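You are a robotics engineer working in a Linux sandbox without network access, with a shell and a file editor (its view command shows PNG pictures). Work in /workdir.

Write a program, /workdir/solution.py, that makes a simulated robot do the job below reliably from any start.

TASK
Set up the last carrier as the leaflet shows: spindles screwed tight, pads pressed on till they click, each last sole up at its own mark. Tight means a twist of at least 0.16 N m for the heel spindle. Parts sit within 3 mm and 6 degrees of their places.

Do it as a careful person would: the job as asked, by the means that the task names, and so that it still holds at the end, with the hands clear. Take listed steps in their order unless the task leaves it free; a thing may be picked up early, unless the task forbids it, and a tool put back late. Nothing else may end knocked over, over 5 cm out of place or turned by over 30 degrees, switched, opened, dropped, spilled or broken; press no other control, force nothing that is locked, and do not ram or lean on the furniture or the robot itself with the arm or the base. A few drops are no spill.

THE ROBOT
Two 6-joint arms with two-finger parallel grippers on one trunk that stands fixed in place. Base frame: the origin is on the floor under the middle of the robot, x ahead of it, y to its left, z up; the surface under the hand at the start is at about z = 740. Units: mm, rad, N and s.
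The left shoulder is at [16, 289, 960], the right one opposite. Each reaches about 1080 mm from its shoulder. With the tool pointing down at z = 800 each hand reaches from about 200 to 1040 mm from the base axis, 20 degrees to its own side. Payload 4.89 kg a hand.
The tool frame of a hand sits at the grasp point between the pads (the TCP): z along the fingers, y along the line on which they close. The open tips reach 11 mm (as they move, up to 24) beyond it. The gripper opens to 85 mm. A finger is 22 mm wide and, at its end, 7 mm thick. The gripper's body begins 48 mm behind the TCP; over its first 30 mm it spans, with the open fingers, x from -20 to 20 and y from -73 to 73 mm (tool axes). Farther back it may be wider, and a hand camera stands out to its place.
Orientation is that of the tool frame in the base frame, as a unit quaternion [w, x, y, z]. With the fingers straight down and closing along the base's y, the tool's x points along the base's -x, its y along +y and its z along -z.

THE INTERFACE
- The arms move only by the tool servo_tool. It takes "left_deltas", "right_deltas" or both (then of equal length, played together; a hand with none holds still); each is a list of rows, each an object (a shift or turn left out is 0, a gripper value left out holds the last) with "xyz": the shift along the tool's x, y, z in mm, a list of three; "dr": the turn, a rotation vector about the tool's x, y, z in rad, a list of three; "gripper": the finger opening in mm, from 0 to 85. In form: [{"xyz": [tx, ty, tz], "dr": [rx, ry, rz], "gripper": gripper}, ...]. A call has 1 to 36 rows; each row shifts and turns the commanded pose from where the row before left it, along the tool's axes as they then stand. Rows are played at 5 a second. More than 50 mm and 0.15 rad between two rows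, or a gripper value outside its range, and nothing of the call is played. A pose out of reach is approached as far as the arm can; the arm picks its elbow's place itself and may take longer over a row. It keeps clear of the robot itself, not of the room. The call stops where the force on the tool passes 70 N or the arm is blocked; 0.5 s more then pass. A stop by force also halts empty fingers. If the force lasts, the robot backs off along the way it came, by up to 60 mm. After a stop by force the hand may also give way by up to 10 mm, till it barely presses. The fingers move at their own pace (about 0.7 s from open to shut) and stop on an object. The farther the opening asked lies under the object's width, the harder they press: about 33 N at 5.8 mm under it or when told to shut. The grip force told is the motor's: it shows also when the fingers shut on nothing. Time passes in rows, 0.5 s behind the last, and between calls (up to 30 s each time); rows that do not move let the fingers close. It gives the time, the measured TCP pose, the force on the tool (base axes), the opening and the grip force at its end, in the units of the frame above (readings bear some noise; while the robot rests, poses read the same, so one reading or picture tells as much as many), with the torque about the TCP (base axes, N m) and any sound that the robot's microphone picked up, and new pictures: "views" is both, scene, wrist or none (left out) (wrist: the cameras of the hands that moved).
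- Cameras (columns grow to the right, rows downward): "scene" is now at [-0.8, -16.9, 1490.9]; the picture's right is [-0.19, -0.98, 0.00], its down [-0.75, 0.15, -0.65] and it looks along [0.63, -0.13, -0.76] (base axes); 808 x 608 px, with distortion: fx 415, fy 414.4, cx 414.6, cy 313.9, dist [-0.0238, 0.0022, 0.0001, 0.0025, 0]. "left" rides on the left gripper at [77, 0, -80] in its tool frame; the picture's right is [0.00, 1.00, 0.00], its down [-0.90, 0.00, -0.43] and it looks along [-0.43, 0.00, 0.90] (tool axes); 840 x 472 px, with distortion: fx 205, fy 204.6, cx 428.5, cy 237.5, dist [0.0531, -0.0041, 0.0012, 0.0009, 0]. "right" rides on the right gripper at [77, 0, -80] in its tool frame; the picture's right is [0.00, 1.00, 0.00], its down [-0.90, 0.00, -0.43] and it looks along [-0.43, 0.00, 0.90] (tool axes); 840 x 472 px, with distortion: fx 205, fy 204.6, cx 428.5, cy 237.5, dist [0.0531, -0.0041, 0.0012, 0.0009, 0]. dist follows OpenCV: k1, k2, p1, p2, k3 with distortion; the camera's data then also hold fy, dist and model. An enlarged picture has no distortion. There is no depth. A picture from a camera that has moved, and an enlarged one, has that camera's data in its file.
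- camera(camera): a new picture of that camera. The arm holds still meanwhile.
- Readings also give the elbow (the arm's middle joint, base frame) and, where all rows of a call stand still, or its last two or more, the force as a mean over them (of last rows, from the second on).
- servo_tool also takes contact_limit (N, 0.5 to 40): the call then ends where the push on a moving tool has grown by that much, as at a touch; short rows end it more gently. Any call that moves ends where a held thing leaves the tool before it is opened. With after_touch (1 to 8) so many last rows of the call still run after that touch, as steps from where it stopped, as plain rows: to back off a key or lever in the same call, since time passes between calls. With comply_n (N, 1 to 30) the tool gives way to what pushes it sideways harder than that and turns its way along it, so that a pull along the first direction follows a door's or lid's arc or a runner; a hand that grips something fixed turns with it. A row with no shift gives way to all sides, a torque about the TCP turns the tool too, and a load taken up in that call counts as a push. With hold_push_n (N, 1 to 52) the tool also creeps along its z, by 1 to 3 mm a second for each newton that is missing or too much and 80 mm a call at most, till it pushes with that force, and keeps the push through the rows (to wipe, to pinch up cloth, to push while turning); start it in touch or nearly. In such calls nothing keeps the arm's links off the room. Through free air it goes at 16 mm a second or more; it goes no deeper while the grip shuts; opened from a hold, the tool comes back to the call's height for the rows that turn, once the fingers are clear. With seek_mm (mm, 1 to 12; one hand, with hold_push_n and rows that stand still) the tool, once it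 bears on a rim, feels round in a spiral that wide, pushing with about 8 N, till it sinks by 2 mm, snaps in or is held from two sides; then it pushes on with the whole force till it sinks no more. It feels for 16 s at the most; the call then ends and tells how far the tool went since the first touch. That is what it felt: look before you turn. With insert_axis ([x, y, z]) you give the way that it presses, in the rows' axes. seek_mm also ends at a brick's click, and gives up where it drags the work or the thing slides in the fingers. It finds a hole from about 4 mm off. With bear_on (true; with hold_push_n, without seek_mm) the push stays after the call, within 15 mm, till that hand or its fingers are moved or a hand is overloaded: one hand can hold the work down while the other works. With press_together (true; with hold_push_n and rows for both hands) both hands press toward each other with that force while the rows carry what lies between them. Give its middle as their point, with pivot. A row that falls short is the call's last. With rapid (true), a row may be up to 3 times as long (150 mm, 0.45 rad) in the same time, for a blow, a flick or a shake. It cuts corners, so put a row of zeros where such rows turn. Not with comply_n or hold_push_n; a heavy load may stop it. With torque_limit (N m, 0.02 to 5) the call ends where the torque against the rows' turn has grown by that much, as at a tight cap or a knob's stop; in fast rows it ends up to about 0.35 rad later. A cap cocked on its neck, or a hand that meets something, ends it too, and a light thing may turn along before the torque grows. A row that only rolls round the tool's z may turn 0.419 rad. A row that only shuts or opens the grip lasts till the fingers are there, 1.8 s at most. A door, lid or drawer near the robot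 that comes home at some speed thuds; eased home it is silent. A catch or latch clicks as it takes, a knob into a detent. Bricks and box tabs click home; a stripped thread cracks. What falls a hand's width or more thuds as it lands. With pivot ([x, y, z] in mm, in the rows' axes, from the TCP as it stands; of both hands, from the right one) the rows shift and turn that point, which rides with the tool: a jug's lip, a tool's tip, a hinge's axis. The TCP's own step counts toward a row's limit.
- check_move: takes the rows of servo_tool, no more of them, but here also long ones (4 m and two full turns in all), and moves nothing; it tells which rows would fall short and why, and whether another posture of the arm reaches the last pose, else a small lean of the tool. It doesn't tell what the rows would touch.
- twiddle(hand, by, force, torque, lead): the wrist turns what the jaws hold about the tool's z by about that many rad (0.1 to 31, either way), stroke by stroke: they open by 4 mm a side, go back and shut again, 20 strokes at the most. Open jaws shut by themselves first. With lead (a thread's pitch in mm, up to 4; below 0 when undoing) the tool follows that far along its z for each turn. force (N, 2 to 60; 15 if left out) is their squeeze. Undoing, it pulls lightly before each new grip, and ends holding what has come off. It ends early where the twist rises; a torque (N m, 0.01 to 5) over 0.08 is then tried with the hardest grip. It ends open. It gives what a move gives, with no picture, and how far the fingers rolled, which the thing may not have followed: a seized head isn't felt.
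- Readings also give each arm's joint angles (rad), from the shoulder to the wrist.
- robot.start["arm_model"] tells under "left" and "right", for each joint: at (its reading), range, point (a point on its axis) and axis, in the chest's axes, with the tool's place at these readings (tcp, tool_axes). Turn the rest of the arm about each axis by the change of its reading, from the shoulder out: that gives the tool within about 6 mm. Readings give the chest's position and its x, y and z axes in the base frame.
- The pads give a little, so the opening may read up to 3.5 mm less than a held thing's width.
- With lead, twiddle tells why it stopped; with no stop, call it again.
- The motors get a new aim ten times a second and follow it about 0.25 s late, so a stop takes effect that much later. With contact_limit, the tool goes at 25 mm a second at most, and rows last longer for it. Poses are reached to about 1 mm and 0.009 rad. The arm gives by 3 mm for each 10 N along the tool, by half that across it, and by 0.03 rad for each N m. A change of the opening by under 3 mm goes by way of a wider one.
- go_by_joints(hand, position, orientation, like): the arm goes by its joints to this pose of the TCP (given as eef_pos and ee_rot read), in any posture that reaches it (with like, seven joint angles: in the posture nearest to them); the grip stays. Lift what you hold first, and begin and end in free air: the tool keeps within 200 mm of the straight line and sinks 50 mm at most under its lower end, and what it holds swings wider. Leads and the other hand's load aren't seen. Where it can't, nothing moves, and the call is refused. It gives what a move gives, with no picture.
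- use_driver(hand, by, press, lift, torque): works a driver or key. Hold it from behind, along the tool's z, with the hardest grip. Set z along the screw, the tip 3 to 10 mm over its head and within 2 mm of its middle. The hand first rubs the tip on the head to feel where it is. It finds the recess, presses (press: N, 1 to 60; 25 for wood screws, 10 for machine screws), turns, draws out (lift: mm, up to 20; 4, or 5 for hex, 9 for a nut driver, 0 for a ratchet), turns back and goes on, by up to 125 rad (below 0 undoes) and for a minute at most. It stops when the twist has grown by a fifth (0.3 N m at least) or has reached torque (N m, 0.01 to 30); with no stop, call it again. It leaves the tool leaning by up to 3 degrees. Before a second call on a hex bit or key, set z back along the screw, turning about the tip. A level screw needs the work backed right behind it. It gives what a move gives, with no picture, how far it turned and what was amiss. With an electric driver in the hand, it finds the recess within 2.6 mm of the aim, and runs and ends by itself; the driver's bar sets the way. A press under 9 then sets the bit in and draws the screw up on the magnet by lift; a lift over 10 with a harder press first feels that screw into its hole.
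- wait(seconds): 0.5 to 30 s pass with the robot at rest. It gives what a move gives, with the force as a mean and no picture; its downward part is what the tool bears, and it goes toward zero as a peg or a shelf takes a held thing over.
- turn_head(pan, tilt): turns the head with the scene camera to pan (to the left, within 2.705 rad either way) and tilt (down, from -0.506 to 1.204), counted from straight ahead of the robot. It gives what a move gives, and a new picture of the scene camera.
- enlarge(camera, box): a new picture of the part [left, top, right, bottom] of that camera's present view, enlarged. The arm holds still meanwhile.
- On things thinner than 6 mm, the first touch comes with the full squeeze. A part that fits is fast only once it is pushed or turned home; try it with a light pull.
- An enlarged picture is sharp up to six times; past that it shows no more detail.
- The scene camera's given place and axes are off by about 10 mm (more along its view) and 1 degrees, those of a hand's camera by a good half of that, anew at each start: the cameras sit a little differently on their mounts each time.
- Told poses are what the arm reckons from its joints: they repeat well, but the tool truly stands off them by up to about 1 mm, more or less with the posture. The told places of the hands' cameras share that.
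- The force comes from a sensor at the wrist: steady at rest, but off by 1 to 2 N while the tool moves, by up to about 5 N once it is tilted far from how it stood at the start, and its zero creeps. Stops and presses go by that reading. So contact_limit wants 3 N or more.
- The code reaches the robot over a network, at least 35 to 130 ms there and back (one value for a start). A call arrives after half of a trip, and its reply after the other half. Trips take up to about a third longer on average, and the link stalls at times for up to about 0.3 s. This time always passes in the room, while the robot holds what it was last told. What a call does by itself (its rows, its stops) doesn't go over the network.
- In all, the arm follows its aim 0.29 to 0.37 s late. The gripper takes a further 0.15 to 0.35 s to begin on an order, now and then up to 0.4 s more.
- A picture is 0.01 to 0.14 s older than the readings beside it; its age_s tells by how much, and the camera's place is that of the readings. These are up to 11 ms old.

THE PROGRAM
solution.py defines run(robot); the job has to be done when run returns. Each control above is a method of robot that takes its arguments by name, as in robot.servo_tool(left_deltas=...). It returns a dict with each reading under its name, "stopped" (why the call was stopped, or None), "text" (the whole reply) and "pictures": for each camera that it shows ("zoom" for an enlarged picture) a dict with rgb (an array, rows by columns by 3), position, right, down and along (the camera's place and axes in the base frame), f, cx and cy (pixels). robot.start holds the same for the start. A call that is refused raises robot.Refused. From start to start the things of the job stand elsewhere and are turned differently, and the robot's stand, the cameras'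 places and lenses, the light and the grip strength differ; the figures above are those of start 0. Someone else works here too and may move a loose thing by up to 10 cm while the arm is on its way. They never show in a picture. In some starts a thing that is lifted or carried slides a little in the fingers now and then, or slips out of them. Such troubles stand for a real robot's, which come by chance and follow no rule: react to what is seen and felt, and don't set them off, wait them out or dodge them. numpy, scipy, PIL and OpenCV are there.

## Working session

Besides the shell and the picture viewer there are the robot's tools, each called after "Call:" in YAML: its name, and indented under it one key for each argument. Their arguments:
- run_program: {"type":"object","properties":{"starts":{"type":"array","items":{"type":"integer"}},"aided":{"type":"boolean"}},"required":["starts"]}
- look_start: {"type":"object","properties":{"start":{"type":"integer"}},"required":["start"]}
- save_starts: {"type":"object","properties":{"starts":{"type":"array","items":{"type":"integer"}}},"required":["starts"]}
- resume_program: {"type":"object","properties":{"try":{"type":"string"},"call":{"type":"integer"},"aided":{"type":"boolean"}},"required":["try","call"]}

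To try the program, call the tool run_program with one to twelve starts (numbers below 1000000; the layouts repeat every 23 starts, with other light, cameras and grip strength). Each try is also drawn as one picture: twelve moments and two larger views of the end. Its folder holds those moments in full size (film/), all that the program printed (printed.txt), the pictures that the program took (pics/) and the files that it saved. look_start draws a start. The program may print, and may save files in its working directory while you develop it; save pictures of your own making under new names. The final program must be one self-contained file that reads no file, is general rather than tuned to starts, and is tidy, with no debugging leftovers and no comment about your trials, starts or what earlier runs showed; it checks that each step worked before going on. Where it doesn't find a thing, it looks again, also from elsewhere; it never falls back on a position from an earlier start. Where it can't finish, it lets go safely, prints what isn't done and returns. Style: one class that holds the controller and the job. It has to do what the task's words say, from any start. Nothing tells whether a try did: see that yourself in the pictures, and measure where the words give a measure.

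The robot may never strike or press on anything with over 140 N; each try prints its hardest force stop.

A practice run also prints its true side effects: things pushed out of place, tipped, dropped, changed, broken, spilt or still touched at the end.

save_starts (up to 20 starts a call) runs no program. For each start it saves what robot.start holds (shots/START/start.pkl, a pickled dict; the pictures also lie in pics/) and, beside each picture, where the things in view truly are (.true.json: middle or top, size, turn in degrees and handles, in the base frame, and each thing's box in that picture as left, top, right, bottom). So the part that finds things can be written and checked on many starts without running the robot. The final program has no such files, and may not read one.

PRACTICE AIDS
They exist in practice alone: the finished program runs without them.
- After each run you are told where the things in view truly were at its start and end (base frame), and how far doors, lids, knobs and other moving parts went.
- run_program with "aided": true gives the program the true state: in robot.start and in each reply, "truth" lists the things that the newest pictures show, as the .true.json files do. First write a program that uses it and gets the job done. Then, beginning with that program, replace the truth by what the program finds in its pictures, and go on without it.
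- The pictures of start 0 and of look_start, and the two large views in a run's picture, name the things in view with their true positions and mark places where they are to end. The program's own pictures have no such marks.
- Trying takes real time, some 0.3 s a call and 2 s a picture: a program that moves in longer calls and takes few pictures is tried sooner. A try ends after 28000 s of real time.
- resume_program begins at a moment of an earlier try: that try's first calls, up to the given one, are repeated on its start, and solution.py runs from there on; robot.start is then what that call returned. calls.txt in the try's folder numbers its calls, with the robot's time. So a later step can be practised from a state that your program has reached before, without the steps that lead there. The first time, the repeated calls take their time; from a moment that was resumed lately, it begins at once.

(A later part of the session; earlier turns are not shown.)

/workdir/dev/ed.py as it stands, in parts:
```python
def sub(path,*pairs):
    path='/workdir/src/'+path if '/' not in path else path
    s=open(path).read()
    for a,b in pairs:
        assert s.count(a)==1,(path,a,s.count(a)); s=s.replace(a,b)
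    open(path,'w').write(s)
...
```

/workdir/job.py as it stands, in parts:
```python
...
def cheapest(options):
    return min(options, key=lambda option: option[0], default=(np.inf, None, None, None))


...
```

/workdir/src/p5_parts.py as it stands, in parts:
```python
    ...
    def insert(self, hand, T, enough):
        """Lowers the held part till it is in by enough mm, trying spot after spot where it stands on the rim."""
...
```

```bash
cd /workdir && cat dev/d9.py && diff /tmp/src_037/p5_parts.py src/p5_parts.py; diff -rq /tmp/src_037 src; wc -l src/*
```

```text
class Exp(Full):
    fault = None
    def feel(self, hand, goal, force, step=5., turn=0.05):
        if self.fault == 'slide' and step == 0.7:
            self.fault = None; goal = shifted(self.tcp(hand), 0.15 * (goal - self.tcp(hand))[:3, 3])
        return super().feel(hand, goal, force, step, turn)
    def take(self, hand, part):
        ok = super().take(hand, part)
        if isinstance(self.fault, float):
            part.in_hand = part.in_hand @ turned(np.eye(4), self.fault * EY, 22 * UP); self.fault = None
        return ok
    def check_tag(self, tag):
        try: super().check_tag(tag)
        finally:
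            t = [apply(inv(self.frame['left']), t['centre']) for t in self.truth if 'tag' in t['name']]
            self.log('TRUTH', t, tag.pose[:3, 3], tag.pose[:3, 2]); print('   check', Dev.count, t, tag.pose[:3, 2])
    def fit(self, part, views, slack, reach=6., axes=None):
        if part.kind == 'tag' and axes is not None: return LastCarrierJob.fit(self, part, views, slack, reach, axes)
        return super().fit(part, views, slack, reach, axes)
    def call(self, control, **kw):
        if Dev.count > 270: raise KeyboardInterrupt
        return super().call(control, **kw)
def run(robot):
    j = Exp(robot); t = time.time()
    try:
        j.prepare()
        tag = [p for p in j.parts if p.kind == 'tag'][0]
        sign = 1 if int(robot.start['left_eef_pos'][0] * 10) % 2 else -1
        for fault in (None, 'slide', 0.2 * sign):
            j.fault = fault; tag.placed = False; print('trial', fault, Dev.count)
            j.attempt(j.set_tag, j.check_tag)
    except KeyboardInterrupt: print('budget')
    except Exception: print(traceback.format_exc()[-600:])
    print('clock', round(j.state['clock']), 'wall', round(time.time() - t))
302c302,305
<         """Sets the held tag in corner first, slides that corner to the slot's end and stands the tag up."""
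---
>         """Sets the held tag in corner first, slides that corner to the slot's end and stands the tag up.
> 
>         A tag whose other corner catches turns in the fingers; it is pushed in till it stands by itself.
>         """
308c311
<             tipped = shifted(turned(T, end * 0.16 * across, corner), tag.depth * UP - 3 * end * along)
---
>             tipped = shifted(turned(T, end * 0.16 * across, corner), tag.depth * UP - 6 * end * along)
320c323
<         self.feel(hand, shifted(self.tcp(hand), 7 * end * along), 3.5, step=0.7)
---
>         self.feel(hand, shifted(self.tcp(hand), 13 * end * along), 3.5, step=0.7)
324c327
<         for force in (6, 10):
---
>         for force, left in ((6, 2.5), (10, 2.5), (15, 4), (20, 6)):
326c329
<             if (self.tcp(hand) - T)[2, 3] < 2.5:
---
>             if (self.tcp(hand) - T)[2, 3] < left:
623c626,627
<         twins = [moved(tag, tag.seat @ pose(rot(lean * EY), 15 * abs(lean) * UP)) for lean in (0, 0.3, -0.3)]
---
>         twins = [moved(tag, tag.seat @ pose(rot(lean * EY), [shift - 12 * lean, 0, 17 * abs(lean)]))
>                  for lean, shift in itertools.product(np.linspace(-0.5, 0.5, 11), (0, -3, 3))]
626c630
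<         if -cost < 0.55:
---
>         if -cost < 0.7:
Files /tmp/src_037/p5_parts.py and src/p5_parts.py differ
   328 src/p0_head.py
   303 src/p1_motion.py
   159 src/p2_vision.py
   119 src/p3_fit.py
   244 src/p4_survey.py
   634 src/p5_parts.py
   348 src/p6_lasts.py
    97 src/p7_job.py
     3 src/p9_end.py
  2235 total
```

```bash
cd /workdir && sed -n 280,368p src/p5_parts.py; cat src/p7_job.py
```

```text
            if entered() > 0.45:
                self.press(hand, T, part.push)
            self.require_hold(hand)
            if entered() > part.depth - 4:
                return
        raise RuntimeError(f'the {part.kind} does not go in')

    def drop_in(self, hand, target, seat):
        """Sets the held part into the target's opening; a touch on the rim first tells how low it hangs."""
        part = self.load[hand]
        T = self.line_up(hand, target, shifted(seat, part.rim * EY))
        if not self.feel(hand, shifted(T, (part.depth - 12) * UP), 4, step=1.5):
            raise RuntimeError(f'the {part.kind} does not meet the rim')
        lift = (self.tcp(hand) - T)[2, 3] - part.depth
        T = shifted(T, lift * UP - part.rim * target.pose[:3, 1])
        if part.kind == 'tag':
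            self.slot_in(hand, T)
        else:
            self.plug_in(hand, T)
        return self.let_go(hand, target.pose @ seat)

    def slot_in(self, hand, T):
        """Sets the held tag in corner first, slides that corner to the slot's end and stands the tag up.

        A tag whose other corner catches turns in the fingers; it is pushed in till it stands by itself.
        """
        tag = self.load[hand]
        along, across = (T @ tag.in_hand)[:3, :2].T
        options = []
        for end in (1, -1):
            corner = apply(T @ tag.in_hand, [end * tag.section[0], 0, -tag.depth])
            tipped = shifted(turned(T, end * 0.16 * across, corner), tag.depth * UP - 6 * end * along)
            options.append((tilt(tipped) + self.strain(hand, tipped), end, tipped, apply(inv(T), corner)))
        _, end, tipped, corner = cheapest(options)
        for tries in range(25):
            spot = shifted(tipped, 0.7 * np.sqrt(tries) * np.sin(2.4 * tries) * across)
            self.move(hand, shifted(self.tcp(hand), 2.5 * UP), shifted(spot, 2.5 * UP), step=4, turn=0.05)
            self.feel(hand, shifted(spot, -3.5 * UP), tag.push, step=1)
            self.require_hold(hand)
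            if (tipped - self.tcp(hand))[2, 3] > 2:
                break
        else:
            raise RuntimeError('the tag does not find its slot')
        self.feel(hand, shifted(self.tcp(hand), 13 * end * along), 3.5, step=0.7)
        here = shifted(self.tcp(hand), 0.3 * end * along)
        edge = apply(here, corner) + (tipped - here)[2, 3] * UP
        self.feel(hand, turned(here, -end * 0.16 * across, edge), 6, step=1, turn=0.02)
        for force, left in ((6, 2.5), (10, 2.5), (15, 4), (20, 6)):
            self.press(hand, T, force)
            if (self.tcp(hand) - T)[2, 3] < left:
                return
        raise RuntimeError('the tag does not go in')

    def press(self, hand, T, force):
        """Pushes straight down, to a little under the height of T at the most."""
        self.feel(hand, shifted(self.tcp(hand), ((T - self.tcp(hand))[2, 3] - force / 3 - 2) * UP), force, step=2)

    def let_go(self, hand, T, placed=True):
        """Opens the fingers on a part that is now at T, and gives the part."""
        part, self.load[hand] = self.load[hand], None
        vars(part).update(pose=T, seat=T, placed=placed, hand=hand, grip=self.tcp(hand))
        self.fingers(hand, SOLE_OPENING if placed and part.kind == 'last' else part.opening)
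        return part

    def lay_down(self, hand, place):
        """Lays what the hand holds on the bench and lets go of it."""
        T, large = place @ inv(self.load[hand].in_hand), self.load[hand].kind == 'last'
        if large:
            self.carry(hand, T)
        self.hover(hand, T, 130 if large else 50)
        self.require_hold(hand)
        if not self.feel(hand, shifted(T, 35 * UP), 5):
            self.feel(hand, shifted(T, -12 * UP), 5, step=3)
        if large and (self.tcp(hand) - T)[2, 3] > 20:
            self.swing_back(hand, T)
        self.let_go(hand, place, placed=False)
        if large and abs(T[2, 1]) > 0.6:
            self.move(hand, self.tcp(hand) @ pose(p=-65 * UP), step=6)
        self.rise(hand, 60)

    def swing_back(self, hand, T):
        """Lowers a last that has swung down in the fingers to the tool pose T, rolling it over its low end."""
        last, points = self.load[hand], self.obstacles()
        lever = inv(last.in_hand)[0, 3] - BALANCE
        ahead = level(heading(lever * (T @ last.in_hand)[:3, 0]))

        def arc():
            height = max(0, (self.tcp(hand) - T)[2, 3])
            radius = max(75 + abs(lever), height + 5)

    # ---------------------------------------------------------------- the job

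    def put_back(self, into_rack=True):
        """Sets down what a hand holds where it was taken from; a last that is sole up, where there is room."""
        for hand, part in [(hand, part) for hand, part in self.load.items() if part]:
            if part.kind == 'last' and hand != part.way.giver:
                grips = [(0, hand, inv(part.in_hand))]
                ways = self.landings(part, grips, 10) or self.landings(part, grips, 0, (0.6, 0.3, 0))
                if not ways:
                    raise RuntimeError('there is no room to lay the last down')
                self.lay_down(hand, ways[0].place)
                part.lost = True
            elif into_rack and part.stub[1] and part.source[2, 2] > 0.99:
                self.drop_in(hand, Record(kind='rack', pose=part.source), np.eye(4)).placed = False
                self.rise(hand, 60)
            else:
                self.lay_down(hand, part.source)

    def free_hands(self):
        """Notes what has slipped out of the fingers, and draws the hands back from the work and each other."""
        for hand in sorted(HANDS, key=lambda hand: self.load[hand] is not None):
            part, T = self.load[hand], self.tcp(hand)
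            if part is not None and not self.gripping(part, self.fingers(hand, part.width - 12)):
                part.pose, part.lost, self.load[hand] = T @ part.in_hand, True, None
            if self.load[hand] is None and not self.parked(hand):
                self.fingers(hand, self.opening(hand) + 16)
            if T[2, 3] < 170 or self.load[hand] is None and self.load[OTHER[hand]] and not self.parked(hand):
                away = UP if T[2, 3] < 170 else -T[:3, 2]
                self.servo(hand, self.rows((T, shifted(T, 80 * away)), 5, 1), contact_limit=15)

    def take_stock(self, part):
        """Sorts things out after a trouble; tells whether the part, if one was set, is still in its place."""
        self.free_hands()
        if any(self.load.values()) and len(self.troubles) % 3 and AWKWARD not in self.troubles[-1]:
            return False
        self.put_back()
        self.follow_plate()
        if part is not None and part.placed:
            view = self.view_from_above(apply(part.pose, part.middle), 260, 400, len(self.troubles))
            part.lost = not self.seen_at(part, part.pose, view)
        for stray in self.parts:
            if stray.lost:
                self.search(stray)
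        if part is not None and part.placed:
            self.hover(part.hand, part.grip, 60, 60)
        return part is not None and part.placed

    def attempt(self, bring, finish):
        """Brings a part to its seat and finishes it there, taking stock and going on after a trouble."""
        self.troubles, self.plate_checked, part = [], False, None
        while True:
            try:
                if not (self.troubles and self.take_stock(part)):
                    part = bring()
                return finish(part)
            except self.mishaps as trouble:
                self.troubles.append(str(trouble))
                if len(self.troubles) == 14 or self.troubles[-7:].count(str(trouble)) == 7:
                    raise

    def steps(self):
        """The leaflet's steps as (name, bring, finish)."""
        rows = (('heel spindle', self.set_spindle, self.screw_home), ('toe post', self.set_post, self.confirm),
                ('toe pad', self.set_pad, self.click_home))
        return ([(f'{name} {number}', partial(bring, column), finish)
                 for name, bring, finish in rows for number, column in enumerate(COLUMNS, 1)]
                + [('lot tag', self.set_tag, self.check_tag)]
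                + [(f'last {number}', self.set_last, self.seat_last) for number in range(1, 5)]
                + [(f'check at mark {number}', partial(self.revisit, column), self.seat_last)
                   for number, column in enumerate(COLUMNS, 1)])

    def prepare(self):
        self.find_plate()
        self.survey(self.calibrate('left') + self.calibrate('right'))

    def withdraw(self):
        """Puts down what the hands still hold, and takes them away from the bench."""
        chores = [self.free_hands, self.put_back, partial(self.put_back, into_rack=False)]
        for chore in chores + [partial(self.park, hand) for hand in HANDS]:
            try:
                chore()
            except self.mishaps as trouble:
                print(f'While withdrawing: {trouble}.')

    def work(self):
        steps = self.steps()
        try:
            self.prepare()
            while steps:
                self.attempt(*steps[0][1:])
                steps.pop(0)
            print('The carrier is set up.')
        except self.mishaps as trouble:
            print(f'Stopped because {trouble}. Not done: {", ".join(step[0] for step in steps)}.')
        self.withdraw()
```

```bash
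cd /workdir && python3 - <<'E'
import sys; sys.path.insert(0,'dev')
from ed import sub
sub('src/p5_parts.py',
("""        _, end, tipped, corner = cheapest(options)
        for tries in range(25):""",
"""        options.sort(key=lambda option: option[0])
        _, end, tipped, corner = options[len(self.troubles) % 2 if options[1][0] < np.inf else 0]
        for tries in range(25):"""),
("""        A tag whose other corner catches turns in the fingers; it is pushed in till it stands by itself.
""",
"""        A tag whose other corner catches turns in the fingers; it is pushed in till it stands by itself.
        After a trouble the corners take turns to go first.
"""))
E
sed -e 's/for fault in (None, .slide., 0.2 \* sign):/for fault in (0.2 * sign,):/' -e 's/Dev.count > 270/Dev.count > 190/' dev/d9.py > dev/d10.py; grep -n "fault in\|Dev.count >" dev/d10.py; grep -n "troubles" src/*.py | head -20; ./build.sh dev/d5.py dev/d10.py
```

```text
21:        if Dev.count > 190: raise KeyboardInterrupt
29:        for fault in (0.2 * sign,):
src/p1_motion.py:22:        self.troubles = []
src/p5_parts.py:315:        _, end, tipped, corner = options[len(self.troubles) % 2 if options[1][0] < np.inf else 0]
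src/p5_parts.py:626:        turn = heading(tag.seat[:3, 1]) + 0.4 * np.sin(2 * len(self.troubles))
src/p6_lasts.py:201:        way.place = way.places[len(self.troubles) % len(way.places)]
src/p7_job.py:35:        if any(self.load.values()) and len(self.troubles) % 3 and AWKWARD not in self.troubles[-1]:
src/p7_job.py:40:            view = self.view_from_above(apply(part.pose, part.middle), 260, 400, len(self.troubles))
src/p7_job.py:51:        self.troubles, self.plate_checked, part = [], False, None
src/p7_job.py:54:                if not (self.troubles and self.take_stock(part)):
src/p7_job.py:58:                self.troubles.append(str(trouble))
src/p7_job.py:59:                if len(self.troubles) == 14 or self.troubles[-7:].count(str(trouble)) == 7:
2352 solution.py
```

Call:
run_program:
  starts: [20,16,12,13]
  aided: true

```text
start 20: the program ran to its end; ended at 351 s after 191 calls; force stops 0; side effects: none; picture: runs/039_start20/film.png
truly, at the start (base frame, mm): carrier plate middle [797.0, -33.0, 763.0], turned -135.0 degrees; toe post middle [484.0, -88.0, 799.0], turned -135.0 degrees; left-foot yellow last middle [998.0, 162.0, 779.0], turned -53.0 degrees; toe post middle [441.0, -130.0, 799.0], turned -135.0 degrees; right-foot yellow last middle [509.0, -326.0, 779.0], turned -37.0 degrees; toe post middle [399.0, -173.0, 799.0], turned -135.0 degrees; left-foot blue last middle [1090.0, 254.0, 779.0], turned -53.0 degrees; toe post middle [356.0, -215.0, 799.0], turned -135.0 degrees; right-foot blue last middle [602.0, -234.0, 779.0], turned -37.0 degrees; lot tag middle [668.0, 96.0, 774.0], turned -135.0 degrees; heel spindle middle [979.0, 407.0, 800.0], turned -135.0 degrees; toe pad middle [795.0, 223.0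, 757.0], turned -135.0 degrees; heel spindle middle [936.0, 365.0, 800.0], turned -135.0 degrees; toe pad middle [725.0, 186.0, 757.0], turned -40.0 degrees; heel spindle middle [894.0, 322.0, 800.0], turned -135.0 degrees; toe pad middle [580.0, -24.0, 757.0], turned 110.0 degrees
truly, at the end (base frame, mm): carrier plate middle [797.0, -33.0, 763.0], turned -135.0 degrees; toe post middle [484.0, -88.0, 799.0], turned -135.0 degrees; left-foot yellow last middle [998.0, 162.0, 779.0], turned -53.0 degrees; toe post middle [441.0, -130.0, 799.0], turned -135.0 degrees; right-foot yellow last middle [509.0, -326.0, 779.0], turned -37.0 degrees; toe post middle [399.0, -173.0, 799.0], turned -135.0 degrees; left-foot blue last middle [1090.0, 254.0, 779.0], turned -53.0 degrees; toe post middle [356.0, -215.0, 799.0], turned -135.0 degrees; right-foot blue last middle [602.0, -234.0, 779.0], turned -37.0 degrees; lot tag middle [728.0, 37.0, 788.0], turned -135.0 degrees; heel spindle middle [979.0, 407.0, 800.0], turned -135.0 degrees; toe pad middle [795.0, 223.0, 757.0], turned -135.0 degrees; heel spindle middle [936.0, 365.0, 800.0], turned -135.0 degrees; toe pad middle [725.0, 186.0, 757.0], turned -40.0 degrees; heel spindle middle [894.0, 322.0, 800.0], turned -135.0 degrees; toe pad middle [580.0, -24.0, 757.0], turned 110.0 degrees
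trial 0.2 57
[step 1 call 82: the tag does not go in]
   check 101 [array([ -3.41, -98.  ,  30.95])] [-0.19 -0.02  0.98]
[step 1 call 101: the tag does not sit right]
   check 135 [array([ -1.29, -97.29,  25.95])] [0. 0. 1.]
[step 1 call 135: the tag is not seen in the slot]
[step 1 call 180: no tag can be brought there]
[step 1 call 184: no tag can be brought there]
[step 1 call 188: no tag can be brought there]
budget
clock 351 wall 494

start 16: the program ran to its end; ended at 260 s after 147 calls; force stops 0; side effects: none; picture: runs/039_start16/film.png
truly, at the start (base frame, mm): carrier plate middle [761.0, -139.0, 763.0], turned -135.0 degrees; toe post middle [448.0, -194.0, 799.0], turned -135.0 degrees; left-foot yellow last middle [963.0, 56.0, 779.0], turned -53.0 degrees; toe post middle [406.0, -236.0, 799.0], turned -135.0 degrees; right-foot yellow last middle [474.0, -432.0, 779.0], turned -37.0 degrees; toe post middle [363.0, -279.0, 799.0], turned -135.0 degrees; left-foot blue last middle [1054.0, 148.0, 779.0], turned -53.0 degrees; toe post middle [321.0, -321.0, 799.0], turned -135.0 degrees; right-foot blue last middle [566.0, -340.0, 779.0], turned -37.0 degrees; lot tag middle [632.0, -10.0, 774.0], turned -135.0 degrees; heel spindle middle [943.0, 301.0, 800.0], turned -135.0 degrees; toe pad middle [678.0, 73.0, 757.0], turned 128.0 degrees; heel spindle middle [901.0, 259.0, 800.0], turned -135.0 degrees; toe pad middle [631.0, 46.0, 755.0], turned -127.0 degrees; heel spindle middle [858.0, 216.0, 800.0], turned -135.0 degrees; toe pad middle [596.0, -93.0, 757.0], turned -33.0 degrees
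truly, at the end (base frame, mm): carrier plate middle [761.0, -139.0, 763.0], turned -135.0 degrees; toe post middle [448.0, -194.0, 799.0], turned -135.0 degrees; left-foot yellow last middle [963.0, 56.0, 779.0], turned -53.0 degrees; toe post middle [406.0, -236.0, 799.0], turned -135.0 degrees; toe post middle [363.0, -279.0, 799.0], turned -135.0 degrees; left-foot blue last middle [1054.0, 148.0, 779.0], turned -53.0 degrees; toe post middle [321.0, -321.0, 799.0], turned -135.0 degrees; right-foot blue last middle [566.0, -340.0, 779.0], turned -37.0 degrees; lot tag middle [692.0, -69.0, 788.0], turned -135.0 degrees; heel spindle middle [943.0, 301.0, 800.0], turned -135.0 degrees; toe pad middle [678.0, 73.0, 757.0], turned 128.0 degrees; heel spindle middle [901.0, 259.0, 800.0], turned -135.0 degrees; toe pad middle [631.0, 46.0, 755.0], turned -127.0 degrees; heel spindle middle [858.0, 216.0, 800.0], turned -135.0 degrees; toe pad middle [596.0, -93.0, 757.0], turned -33.0 degrees; heel spindle middle [816.0, 174.0, 800.0], turned -135.0 degrees
trial 0.2 57
[step 1 call 82: the tag does not go in]
   check 101 [array([ -4.16, -98.6 ,  31.03])] [-0.19  0.02  0.98]
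[step 1 call 101: the tag does not sit right]
   check 133 [array([ -1.33, -98.61,  26.03])] [0. 0. 1.]
[step 1 call 133: the tag is not seen in the slot]
   check 147 [array([ -1.33, -98.61,  26.03])] [-0. -0.  1.]
clock 260 wall 399

start 12: the program ran to its end; ended at 242 s after 135 calls; force stops 0; side effects: none; picture: runs/039_start12/film.png
truly, at the start (base frame, mm): carrier plate middle [832.0, -68.0, 763.0], turned -135.0 degrees; toe post middle [519.0, -123.0, 799.0], turned -135.0 degrees; left-foot yellow last middle [1033.0, 127.0, 779.0], turned -53.0 degrees; toe post middle [477.0, -166.0, 799.0], turned -135.0 degrees; right-foot yellow last middle [545.0, -362.0, 779.0], turned -37.0 degrees; toe post middle [434.0, -208.0, 799.0], turned -135.0 degrees; left-foot blue last middle [1125.0, 218.0, 779.0], turned -53.0 degrees; toe post middle [392.0, -250.0, 799.0], turned -135.0 degrees; right-foot blue last middle [637.0, -269.0, 779.0], turned -37.0 degrees; lot tag middle [703.0, 61.0, 774.0], turned -135.0 degrees; heel spindle middle [1014.0, 372.0, 800.0], turned -135.0 degrees; toe pad middle [834.0, 232.0, 757.0], turned -38.0 degrees; heel spindle middle [972.0, 329.0, 800.0], turned -135.0 degrees; toe pad middle [761.0, 68.0, 757.0], turned 148.0 degrees; heel spindle middle [929.0, 287.0, 800.0], turned -135.0 degrees; toe pad middle [642.0, -13.0, 757.0], turned 22.0 degrees
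truly, at the end (base frame, mm): carrier plate middle [832.0, -68.0, 763.0], turned -135.0 degrees; toe post middle [519.0, -123.0, 799.0], turned -135.0 degrees; left-foot yellow last middle [1033.0, 127.0, 779.0], turned -53.0 degrees; toe post middle [477.0, -166.0, 799.0], turned -135.0 degrees; right-foot yellow last middle [545.0, -362.0, 779.0], turned -37.0 degrees; toe post middle [434.0, -208.0, 799.0], turned -135.0 degrees; left-foot blue last middle [1125.0, 218.0, 779.0], turned -53.0 degrees; toe post middle [392.0, -250.0, 799.0], turned -135.0 degrees; right-foot blue last middle [637.0, -269.0, 779.0], turned -37.0 degrees; lot tag middle [762.0, 1.0, 788.0], turned -135.0 degrees; heel spindle middle [1014.0, 372.0, 800.0], turned -135.0 degrees; toe pad middle [834.0, 232.0, 757.0], turned -38.0 degrees; heel spindle middle [972.0, 329.0, 800.0], turned -135.0 degrees; toe pad middle [761.0, 68.0, 757.0], turned 148.0 degrees; heel spindle middle [929.0, 287.0, 800.0], turned -135.0 degrees; toe pad middle [642.0, -13.0, 757.0], turned 22.0 degrees
trial -0.2 60
[step 1 call 85: the tag does not go in]
   check 103 [array([  3.15, -97.73,  32.04])] [ 0.2  -0.03  0.98]
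[step 1 call 103: the tag does not sit right]
   check 135 [array([  0.32, -97.73,  27.04])] [0. 0. 1.]
clock 241 wall 359

start 13: the program ran to its end; ended at 200 s after 117 calls; force stops 0; side effects: none; picture: runs/039_start13/film.png
truly, at the start (base frame, mm): carrier plate middle [536.0, 490.0, 763.0], turned -90.0 degrees; toe post middle [354.0, 230.0, 799.0], turned -90.0 degrees; left-foot yellow last middle [541.0, 770.0, 779.0], turned -8.0 degrees; toe post middle [354.0, 170.0, 799.0], turned -90.0 degrees; right-foot yellow last middle [541.0, 80.0, 779.0], turned 8.0 degrees; toe post middle [354.0, 110.0, 799.0], turned -90.0 degrees; left-foot blue last middle [541.0, 900.0, 779.0], turned -8.0 degrees; toe post middle [354.0, 50.0, 799.0], turned -90.0 degrees; right-foot blue last middle [541.0, 210.0, 779.0], turned 8.0 degrees; lot tag middle [354.0, 490.0, 774.0], turned -90.0 degrees; heel spindle middle [354.0, 930.0, 800.0], turned -90.0 degrees; toe pad middle [381.0, 677.0, 757.0], turned 174.0 degrees; heel spindle middle [354.0, 870.0, 800.0], turned -90.0 degrees; toe pad middle [354.0, 605.0, 757.0], turned -90.0 degrees; heel spindle middle [354.0, 810.0, 800.0], turned -90.0 degrees; toe pad middle [349.0, 412.0, 757.0], turned 175.0 degrees
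truly, at the end (base frame, mm): carrier plate middle [536.0, 490.0, 763.0], turned -90.0 degrees; toe post middle [354.0, 230.0, 799.0], turned -90.0 degrees; left-foot yellow last middle [541.0, 770.0, 779.0], turned -8.0 degrees; toe post middle [354.0, 170.0, 799.0], turned -90.0 degrees; right-foot yellow last middle [541.0, 80.0, 779.0], turned 8.0 degrees; toe post middle [354.0, 110.0, 799.0], turned -90.0 degrees; left-foot blue last middle [541.0, 900.0, 779.0], turned -8.0 degrees; toe post middle [354.0, 50.0, 799.0], turned -90.0 degrees; right-foot blue last middle [541.0, 210.0, 779.0], turned 8.0 degrees; lot tag middle [437.0, 491.0, 788.0], turned -90.0 degrees; heel spindle middle [354.0, 930.0, 800.0], turned -90.0 degrees; toe pad middle [381.0, 677.0, 757.0], turned 175.0 degrees; heel spindle middle [354.0, 870.0, 800.0], turned -90.0 degrees; toe pad middle [354.0, 605.0, 757.0], turned -90.0 degrees; heel spindle middle [354.0, 810.0, 800.0], turned -90.0 degrees; toe pad middle [349.0, 412.0, 757.0], turned 176.0 degrees
trial -0.2 56
   check 85 [array([  4.29, -98.08,  30.65])] [0.2  0.03 0.98]
[step 1 call 85: the tag does not sit right]
   check 117 [array([ -0.71, -99.09,  25.65])] [0. 0. 1.]
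clock 200 wall 305
```

```bash
cd /workdir && cat lg; ls runs/039_start20 runs/039_start20/pics | tail -40; ./lg 039_start20 130 190 | cut -c1-200 | head -120
```

```text
#!/usr/bin/env python3
import sys,re
run,a,b=sys.argv[1],int(sys.argv[2]),int(sys.argv[3]); pat=sys.argv[4] if len(sys.argv)>4 else ''; mom=len(sys.argv)>5
n=0
for l in open(f'/workdir/runs/{run}/log.txt'):
    m=re.match(r'\s*[\d.]+ (\d+) ',l)
    if m: n=int(m.group(1))
    if not a<=n<=b or not re.match(r'\s*[\d.]+ ',l): continue
    if pat.startswith('!'):
        if re.search(pat[1:],l): continue
    elif pat and not re.search(pat,l): continue
    l=re.sub(r'^\s*[\d.]+ ','',l.rstrip()); l=re.sub(r'\w+/(\w+/\w+) ',r'\1 ',l)
    l=re.sub(r'stopped in row (\d+) \(\w+ hand\): the force on the tool changed by as much as was asked.*?(?=heard|the \w+ tool went|$)',r'TOUCH\1 ',l)
    l=re.sub(r", 'insert_axis': \[.*?\]",'',l); l=l.replace("'contact_limit': ",'')
    if not mom: l=re.sub(r' M \[.*?\]','',l)
    l=re.sub(r'(-?\d+\.\d\d+)(?=[^\]]*\] F)',lambda m:f'{float(m.group(1)):.1f}',l)
    l=re.sub(r'-0\.(?=[ \]])','0',l); l=re.sub(r'(\d)\.(?=[ \]])',r'\1',l); l=re.sub(r' +',' ',l).replace('[ ','[').replace(' ]',']')
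    print(l[:260])
128_zoom.json
128_zoom.png
131_zoom.json
131_zoom.png
134_zoom.json
134_zoom.png
143_zoom.json
143_zoom.png
160_zoom.json
160_zoom.png
166_zoom.json
166_zoom.png
169_zoom.json
169_zoom.png
172_zoom.json
172_zoom.png
176_zoom.json
176_zoom.png
179_zoom.json
179_zoom.png
182_zoom.json
182_zoom.png
188_zoom.json
188_zoom.png
191_zoom.json
191_zoom.png
194_zoom.json
194_zoom.png
198_zoom.json
198_zoom.png
201_zoom.json
201_zoom.png
206_zoom.json
206_zoom.png
210_zoom.json
210_zoom.png
214_zoom.json
214_zoom.png
218_zoom.json
218_zoom.png
130 feel/feel r 7 {6} [3.1 -98.4 49.2] F [1.5 0.2 -0.5] w 4.1 29.9 TOUCH7 
131 let_go/fingers r 2 [1.7 -98.1 49.2] F [1.6 0.2 -0.1] w 21.8 0.1
132 rise/move r 5 [2.2 -98.8 114.0] F [1 -0.2 -0.6] w 21.8 0.2
134 travel/move r 6 [-11.3 54.1 143.2] F [0.5 -0.1 0.3] w 85.1 0.1
135 look right check_tag/view_from_above
TRUTH [array([-1.29, -97.29, 25.95])] [0 -99.1 16] [0 0 1]
TROUBLE Traceback (most recent call last):
136 free_hands/fingers r 2 [-11.3 53.9 143.3] F [0.4 -0.5 -0.2] w 85.1 0.1
137 take_stock/free_hands r 16 {15} [-11.3 53.6 223.1] F [0.4 0.1 -0.3] w 85.1 0.2
139 travel/move r 18 [-0.7 -73.8 331.3] F [1.2 0.6 0.1] w 85.1 0.1
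140 look right follow_plate/view_from_above
 fit fit plate 1.00 [-0.6 0.13 0] moved [-0.6 0.13 0] [0 0 0]
142 travel/move r 6 [-0.1 -148.6 212.1] F [0.1 -0.1 -0.1] w 85.1 0.1
143 look right take_stock/view_from_above
SEARCH tag [0 -99.1 16]
145 travel/move r 5 [91.2 -141.9 248.6] F [0.8 -0.5 -0.3] w 85.1 0.1
146 look right <genexpr>/view_from_above
 fit fit pad 0.99 [147.14 -159.11 -12] moved [0.56 1.42 0] [0 0 0]
 fit fit pad 0.96 [-179.82 -182.22 -12] moved [0.77 -0.11 0] [0 0 0]
 fit fit pad 1.00 [213.88 -199.91 -12] moved [0.43 0.85 0] [0 0 0]
 fit fit post 0.94 [259.45 -181.75 8] moved [-0.31 1.59 0] [0 0 0]
 fit fit pad 0.95 [-103.74 -205.12 -12] moved [0.63 0.58 0] [0 0 0]
148 travel/move r 10 [-34.3 -234.4 172.4] F [0.2 -0.2 0.2] w 85.1 0.1
149 look right borne_out/view_from_above
149 BORNE tag False [-16.9 -101.64 19] [-17.35 -101.9 19] [0 0 1] 0.33
151 travel/move r 10 [-3.6 5.4 248.5] F [0.5 0.1 0.2] w 85.1 0.2
152 look right <genexpr>/view_from_above
 fit fit pad 0.98 [-179.83 -181.7 -12] moved [0.77 0.41 0] [0 0 0]
 fit fit pad 0.97 [-103.87 -204.62 -12] moved [0.49 1.07 0] [0 0 0]
154 travel/move r 14 [55.6 -216.9 172.2] F [0.5 0.2 -0.1] w 85.1 0.1
155 look right borne_out/view_from_above
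155 BORNE tag False [-2.75 -100.53 19] [-3.11 -100.51 19.01] [0 0 1] 0.54
157 travel/move r 34 [1002.1 178.8 359.2] F [0.7 -0.4 -0.1] w 85.1 0.1
159 travel/move l 17 [-344.5 -161.9 268.2] F [0.5 0.5 -0.2] w 85.1 0.1
160 look left bench_views/view_from_above
162 travel/move l 5 [-330.6 -202.5 301.1] F [0.6 -0.6 -1] w 85.1 0.0
163 look left bench_views/view_from_above
165 travel/move l 8 [-110.2 -175.1 305.9] F [0.1 0.6 -0.9] w 85.1 0.0
166 look left bench_views/view_from_above
168 travel/move l 26 [110.1 -103.6 306.6] F [-0.7 0.5 -0.2] w 85.1 0.1
169 look left bench_views/view_from_above
171 travel/move l 8 [329.9 -95.0 306.6] F [-0.1 0.7 -0.1] w 85.1 0.0
172 look left bench_views/view_from_above
174 travel/move l 25 [-254.2 -705.1 355.4] F [0.2 -0.4 -0.5] w 85.1 0.0
176 travel/move r 20 [344.3 27.1 308.5] F [-0.3 -0.3 0.1] w 85.1 0.1
177 look right bench_views/view_from_above
 fit fit pad 0.99 [-180.13 -182.36 -12] moved [0.47 -0.25 0] [0 0 0]
 fit fit last 0.99 [-410.07 4.69 19.6] moved [0.18 -0.2 -0.01] [0 0 0]
 fit fit last 0.83 [-280.94 5.23 19.48] moved [-0.11 -0.15 -0.11] [0 0 0]
179 travel/move r 11 [16.5 15.7 173.2] F [-0.3 -0.1 0.1] w 85.1 0.1
180 look right borne_out/view_from_above
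180 BORNE tag True [-4.7 -95.23 19] [-4.49 -95.73 19.02] [0 0 1] 0.49
FOUND [-4.49 -95.73 2.02] [0 0 1]
TROUBLE Traceback (most recent call last):
181 free_hands/fingers r 2 [16.7 15.8 173.3] F [0 -0.1 0] w 85.1 0.1
183 travel/move r 18 [1.0 -72.9 331.6] F [0.8 0.4 -0.1] w 85.1 0.1
184 look right follow_plate/view_from_above
 fit fit plate 1.00 [-0.52 -0.33 0] moved [-0.52 -0.33 0] [0 0 0]
TROUBLE Traceback (most recent call last):
185 free_hands/fingers r 2 [1.0 -72.8 331.5] F [1.1 0.5 0] w 85.1 0.1
187 travel/move r 3 [0.1 -73.3 331.4] F [1.1 0.9 0.4] w 85.1 0.0
188 look right follow_plate/view_from_above
 fit fit plate 1.00 [-0.51 -0.2 0] moved [-0.51 -0.2 0] [0 0 0]
TROUBLE Traceback (most recent call last):
189 free_hands/fingers r 2 [0.1 -73.3 331.4] F [1 0.6 0.1] w 85.1 0.1
```

```bash
cd /workdir && cat src/p3_fit.py; grep -n "def search" -A48 src/p4_survey.py; grep -n "def view_from_above" -A32 src/*.py | cut -d- -f3-
```

```text
    # ---------------------------------------------------------------- matching parts to pictures

    @staticmethod
    def in_sight(view, points):
        """Which points lie within the view and behind neither hand."""
        pixels, local = project(view, points), apply(inv(view.pose), points)
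        free = (local[:, 2] > 20) & (pixels > 3).all(1) & (pixels < np.array(view.rgb.shape[1::-1]) - 4).all(1)
        for tool, boxes in view.screens:
            start, eye = apply(inv(tool), local)[:, None, None], inv(tool)[:3, 3]
            shares = (boxes[:8] + [[-0.5], [0.5]] - start) / (eye - start + 1e-9)
            free &= ~(shares.min(2).max(2).clip(0) < shares.max(2).min(2).clip(None, 1)).any(1)
        return free

    def contour(self, part, T, view):
        """The part's edges as the view shows them: points, directions across them and lengths."""
        edges = part.bare if T[2, 2] < 0.9 else part.edges
        ray = apply(inv(T), view.pose[:3, 3]) - edges.at
        one, two = ((ray * normal).sum(1) > 0 for normal in (edges.one, edges.two))
        keep = (one != two) | (one & edges.sharp & (part.kind != 'last'))
        ray = ray[keep] / np.linalg.norm(ray[keep], axis=1, keepdims=True)
        outward, run = (edges.one + edges.two)[keep], edges.run[keep]
        across = np.where(edges.sharp[keep, None], np.cross(run, ray), np.cross(np.cross(ray, outward), ray))
        across *= np.sign((across * outward).sum(1, keepdims=True))
        across /= np.linalg.norm(across, axis=1, keepdims=True) + 1e-9
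        return Record(at=apply(T, edges.at[keep]), across=across @ T[:3, :3].T, outer=(one != two)[keep],
                      length=np.abs((run * np.cross(across, ray)).sum(1)))

    def contrast(self, part, edge, inner, outer):
        """How much the colours on the two sides of each edge point look like the part's edge."""
        step = np.linalg.norm(inner - outer, axis=-1) / (np.linalg.norm(inner + outer, axis=-1) / 2 + 30)
        if part.kind in ('pad', 'last'):
            within, beyond = tint(inner, part.colour), tint(outer, part.colour)
            step *= np.where(edge.outer[:, None], (within - beyond).clip(0), within * beyond)
        return np.nan_to_num(step)

    def fit(self, part, views, slack, reach=6., axes=None):
        """Draws the part onto its edges in the views and gives the share of them that is seen.

        slack tells how far it may shift along and turn about the axes, reach how far to search.
        """
        pivot = pose(p=apply(part.pose, part.middle)) if axes is None else axes
        start, x, stiffness = inv(pivot) @ part.pose, np.zeros(6), np.diag(1 / np.square(slack))
        for span in np.geomspace(reach, 1.2, 9):
            normal, pull, seen, total = stiffness.copy(), -stiffness @ x, 0., 1e-6
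            for view in views:
                edge = self.contour(part, part.pose, view)
                length = edge.length * self.in_sight(view, edge.at)
                pixel = np.linalg.norm(pivot[:3, 3] - view.pose[:3, 3]) / view.f
                offsets, gap = np.linspace(-1, 1, 25) * (span + pixel), max(0.6, 1.3 * pixel, span / 6)
                sides = [sample(view.rgb, project(view, edge.at[:, None] + (offsets + side)[:, None]
                                                  * edge.across[:, None])) for side in (-gap, gap)]
                strength = self.contrast(part, edge, *sides)
                peak = (strength * np.exp(-0.5 * (offsets / offsets[-1]) ** 2)).argmax(1)
                top = strength[np.arange(len(peak)), peak]
                ridge = (strength - 0.7 * top[:, None]).clip(1e-9) * (np.abs(offsets - offsets[peak, None]) <= gap)
                miss = (ridge * offsets).sum(1) / ridge.sum(1)
                found = length * np.minimum(top / 0.1, 1) ** 2 * (peak % 24 > 0)
                weight = found / (1 + (2.5 * miss / offsets[-1]) ** 2) ** 2 / (0.3 + pixel) ** 2 / 5
                across = edge.across @ pivot[:3, :3]
                slopes = np.c_[across, np.cross(apply(inv(pivot), edge.at) - x[:3], across)]
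                normal += slopes.T @ (slopes * weight[:, None])
                pull += slopes.T @ (weight * miss)
                seen += found[np.abs(miss) < 0.5 + pixel].sum()
                total += max(length.sum(), 0.4 * edge.length.sum())
            x += np.linalg.solve(normal, pull)
            part.pose = pivot @ twist(x) @ start
        return seen / total

    def has_colour(self, part, view):
        if not part.colour:
            return True
        hull = cv2.convexHull(project(view, apply(part.pose, part.edges.at)).astype(np.int32))
        inside = cv2.fillConvexPoly(np.zeros(view.rgb.shape[:2], np.uint8), hull, 1) > 0
        return inside.any() and tint(view.rgb[inside], part.colour).mean() > part.share

    def scan(self, part, view, rests, step):
        """Poses, the likeliest first, at which the view may show the part in one of its ways of resting."""
        hits, tile = [], 20 * step
        shifts = grid((-tile / 2,) * 2, (tile / 2 - step,) * 2, step).reshape(-1, 3)
        near = cv2.blur(tint(view.rgb, part.colour), (25, 25)) if part.colour else None
        for spot in grid(*TABLE_TOP + tile / 2, tile).reshape(-1, 3):
            around = spot + shifts + apply(rests[0], part.middle)[2] * UP
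            visible = self.in_sight(view, around)
            if part.colour:
                visible &= sample(near, project(view, around)[None])[0] > part.share / 3
            for rest in rests if visible.any() else ():
                T = shifted(rest, spot - apply(rest, part.middle) * [1, 1, 0])
                edge = self.contour(part, T, view)
                picks = np.searchsorted(np.cumsum(edge.length), np.linspace(0, edge.length.sum(), 50)[1:-1])
                edge = Record(**{name: values[picks] for name, values in vars(edge).items()})
                points = edge.at[:, None] + shifts[visible]
                weight = self.in_sight(view, edge.at + shifts[visible].mean(0)) / len(picks)

                def score(direction):
                    sides = (sample(view.rgb, project(view, points + side * direction[:, None]))
                             for side in (-0.8 * step, 0.8 * step))
                    return weight @ np.minimum(self.contrast(part, edge, *sides) / 0.2, 1)

                scores = score(edge.across) - score(np.cross(edge.across, unit(view.pose[:3, 3] - T[:3, 3])))
                hits += [(scores[i], shifted(T, shifts[visible][i])) for i in np.flatnonzero(scores > 0.2)]
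        return [T for _, T in sorted(hits, key=lambda hit: -hit[0])]

    @staticmethod
    def ink(views, points):
        """How much of its outline's rectangle the letter in a patch of points fills; an R beats an L."""
        shares = []
        for view in views:
            grey = sample(view.rgb.max(2), project(view, points))
            if np.isnan(grey).any():
                continue
            for blob in blobs(grey < np.percentile(grey, (2, 70)).mean(), 60):
                x, y, w, h = blob.box
                sides = cv2.minAreaRect(np.argwhere(blob.labels == blob.index).astype(np.float32))[1]
                if (min(x, y) > 0 and x + w < grey.shape[1] and y + h < grey.shape[0]
                        and 21 < max(sides) < 55 and min(sides) > 0.42 * max(sides)):
                    shares.append(blob.area / (sides[0] + 1) / (sides[1] + 1))
                    break
        return np.median(shares) if shares else None
217:    def search(self, part):
218-        """Looks for a part that is no longer where it was, near that place first."""
219-        part.lost, part.placed, self.visited = True, False, []
220-        spot = np.r_[np.clip(part.pose[:2, 3], BENCH[0] + 100, BENCH[1] - 100), 0]
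221-        near = ([self.view_from_above(spot, 330, 600, turn, 90)] for turn in (0, 1.2))
222-        for views in itertools.chain(near, self.bench_views()):
223-            self.review(views[0])
224-            if self.discover(views, anyhow=True):
225-                return
226-        if part.lost:
227-            raise RuntimeError(f'a {part.kind} was not found again')
228-
229-    def follow_plate(self):
230-        """Looks whether the plate still lies where it did, and shifts all that is on it if not."""
231-        view = self.view_from_above(self.plate[:3, 3], 420, 760)
232-        plate, slack = new_part('plate', self.plate), [8, 8, 0.01, 0.001, 0.001, 0.05]
233-        quality = self.fit(plate, [view], slack, 8)
234-        if quality < 0.5:
235-            turns = [self.plate @ pose(rot(turn * UP)) for turn in np.linspace(-0.4, 0.4, 17)]
236-            others = [moved(plate, T) for T in self.scan(plate, view, turns, 6.)[:6]]
237-            better, other = cheapest((-self.fit(other, [view], slack, 10), other) for other in others)[:2]
238-            plate = other if -better > max(0.65, quality + 0.25) else moved(plate, self.plate)
239-        shift, self.plate_checked = plate.pose @ inv(self.plate), True
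240-        if np.linalg.norm(apply(plate.pose, HOLES) - apply(self.plate, HOLES), axis=1).max() > 3:
241-            self.plate = plate.pose
242-            for part in self.parts:
243-                if part.placed:
244-                    part.pose, part.seat, part.grip = shift @ part.pose, shift @ part.seat, shift @ part.grip
src/p4_survey.py:4:    def view_from_above(self, point, distance, span, turn=0., aside=0.):
        """Takes a free hand's camera over the point, or so far aside; turn is that of the picture's long side."""
        points, boxes = self.obstacles(), hand_boxes(85)
        screens, leans = points[points[:, 2] > point[2] + 15], LEANS[::2] + LEANS[3::4]
        for sight in np.outer([distance, distance + 80, distance + 160], [0, -0.33, 0.94]):
            options = []
            for hand, lean, yaw, side in itertools.product(HANDS, leans, AROUND[::2], {aside, -aside}):
                T = downward([0, 0, 0], yaw, lean)
                T = shifted(T, point + side * level(turn) - apply(T @ self.mount[hand], sight))
                if self.load[hand] is None and self.headroom(T, boxes) > 120:
                    cost = abs(lean) + 0.4 * abs(np.cos(yaw - turn)) + 0.15 * self.parked(hand) + self.strain(hand, T)
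                    off_line = np.cross(screens - point, unit((T @ self.mount[hand])[:3, 3] - point))
                    hidden = aside and (np.linalg.norm(off_line, axis=1) < 15).any()
                    options.append((cost + 0.7 * hidden, hand, T))
            for cost, hand, T in sorted(options, key=lambda option: option[0]):
                if cost < np.inf and min(self.clearance([T], boxes, points), self.arm_room(hand, [T], points)) > 20:
                    self.park(OTHER[hand])
                    self.travel(hand, T, grip=85)
                    return self.look(hand, point, span)
        raise RuntimeError('no camera gets over that place')

    def bench_views(self):
        """Views that cover the bench, then further ones from other places."""
        for spots, turn in ((((-345, -10), (-330, -130), (-110, -140), (110, -140), (330, -130), (345, -10)), 0),
                            (((-380, 20), (-300, -150), (0, -60), (300, -150), (380, 20)), 0.8),
                            (((-420, -80), (-170, 40), (0, -180), (170, 40), (420, -80)), -0.8),
                            (((-380, 150), (-120, 120), (120, 120), (380, 150)), 0)):
            yield [self.view_from_above(np.array([x, y, 0.]), 390, 660, turn) for x, y in spots]

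    def grounded(self, part, view):
        """The part's pose, moved along the line of sight till it rests on the plate, the mat or the table."""
        middle = apply(part.pose, part.middle)
        ray = middle - view.pose[:3, 3]
```

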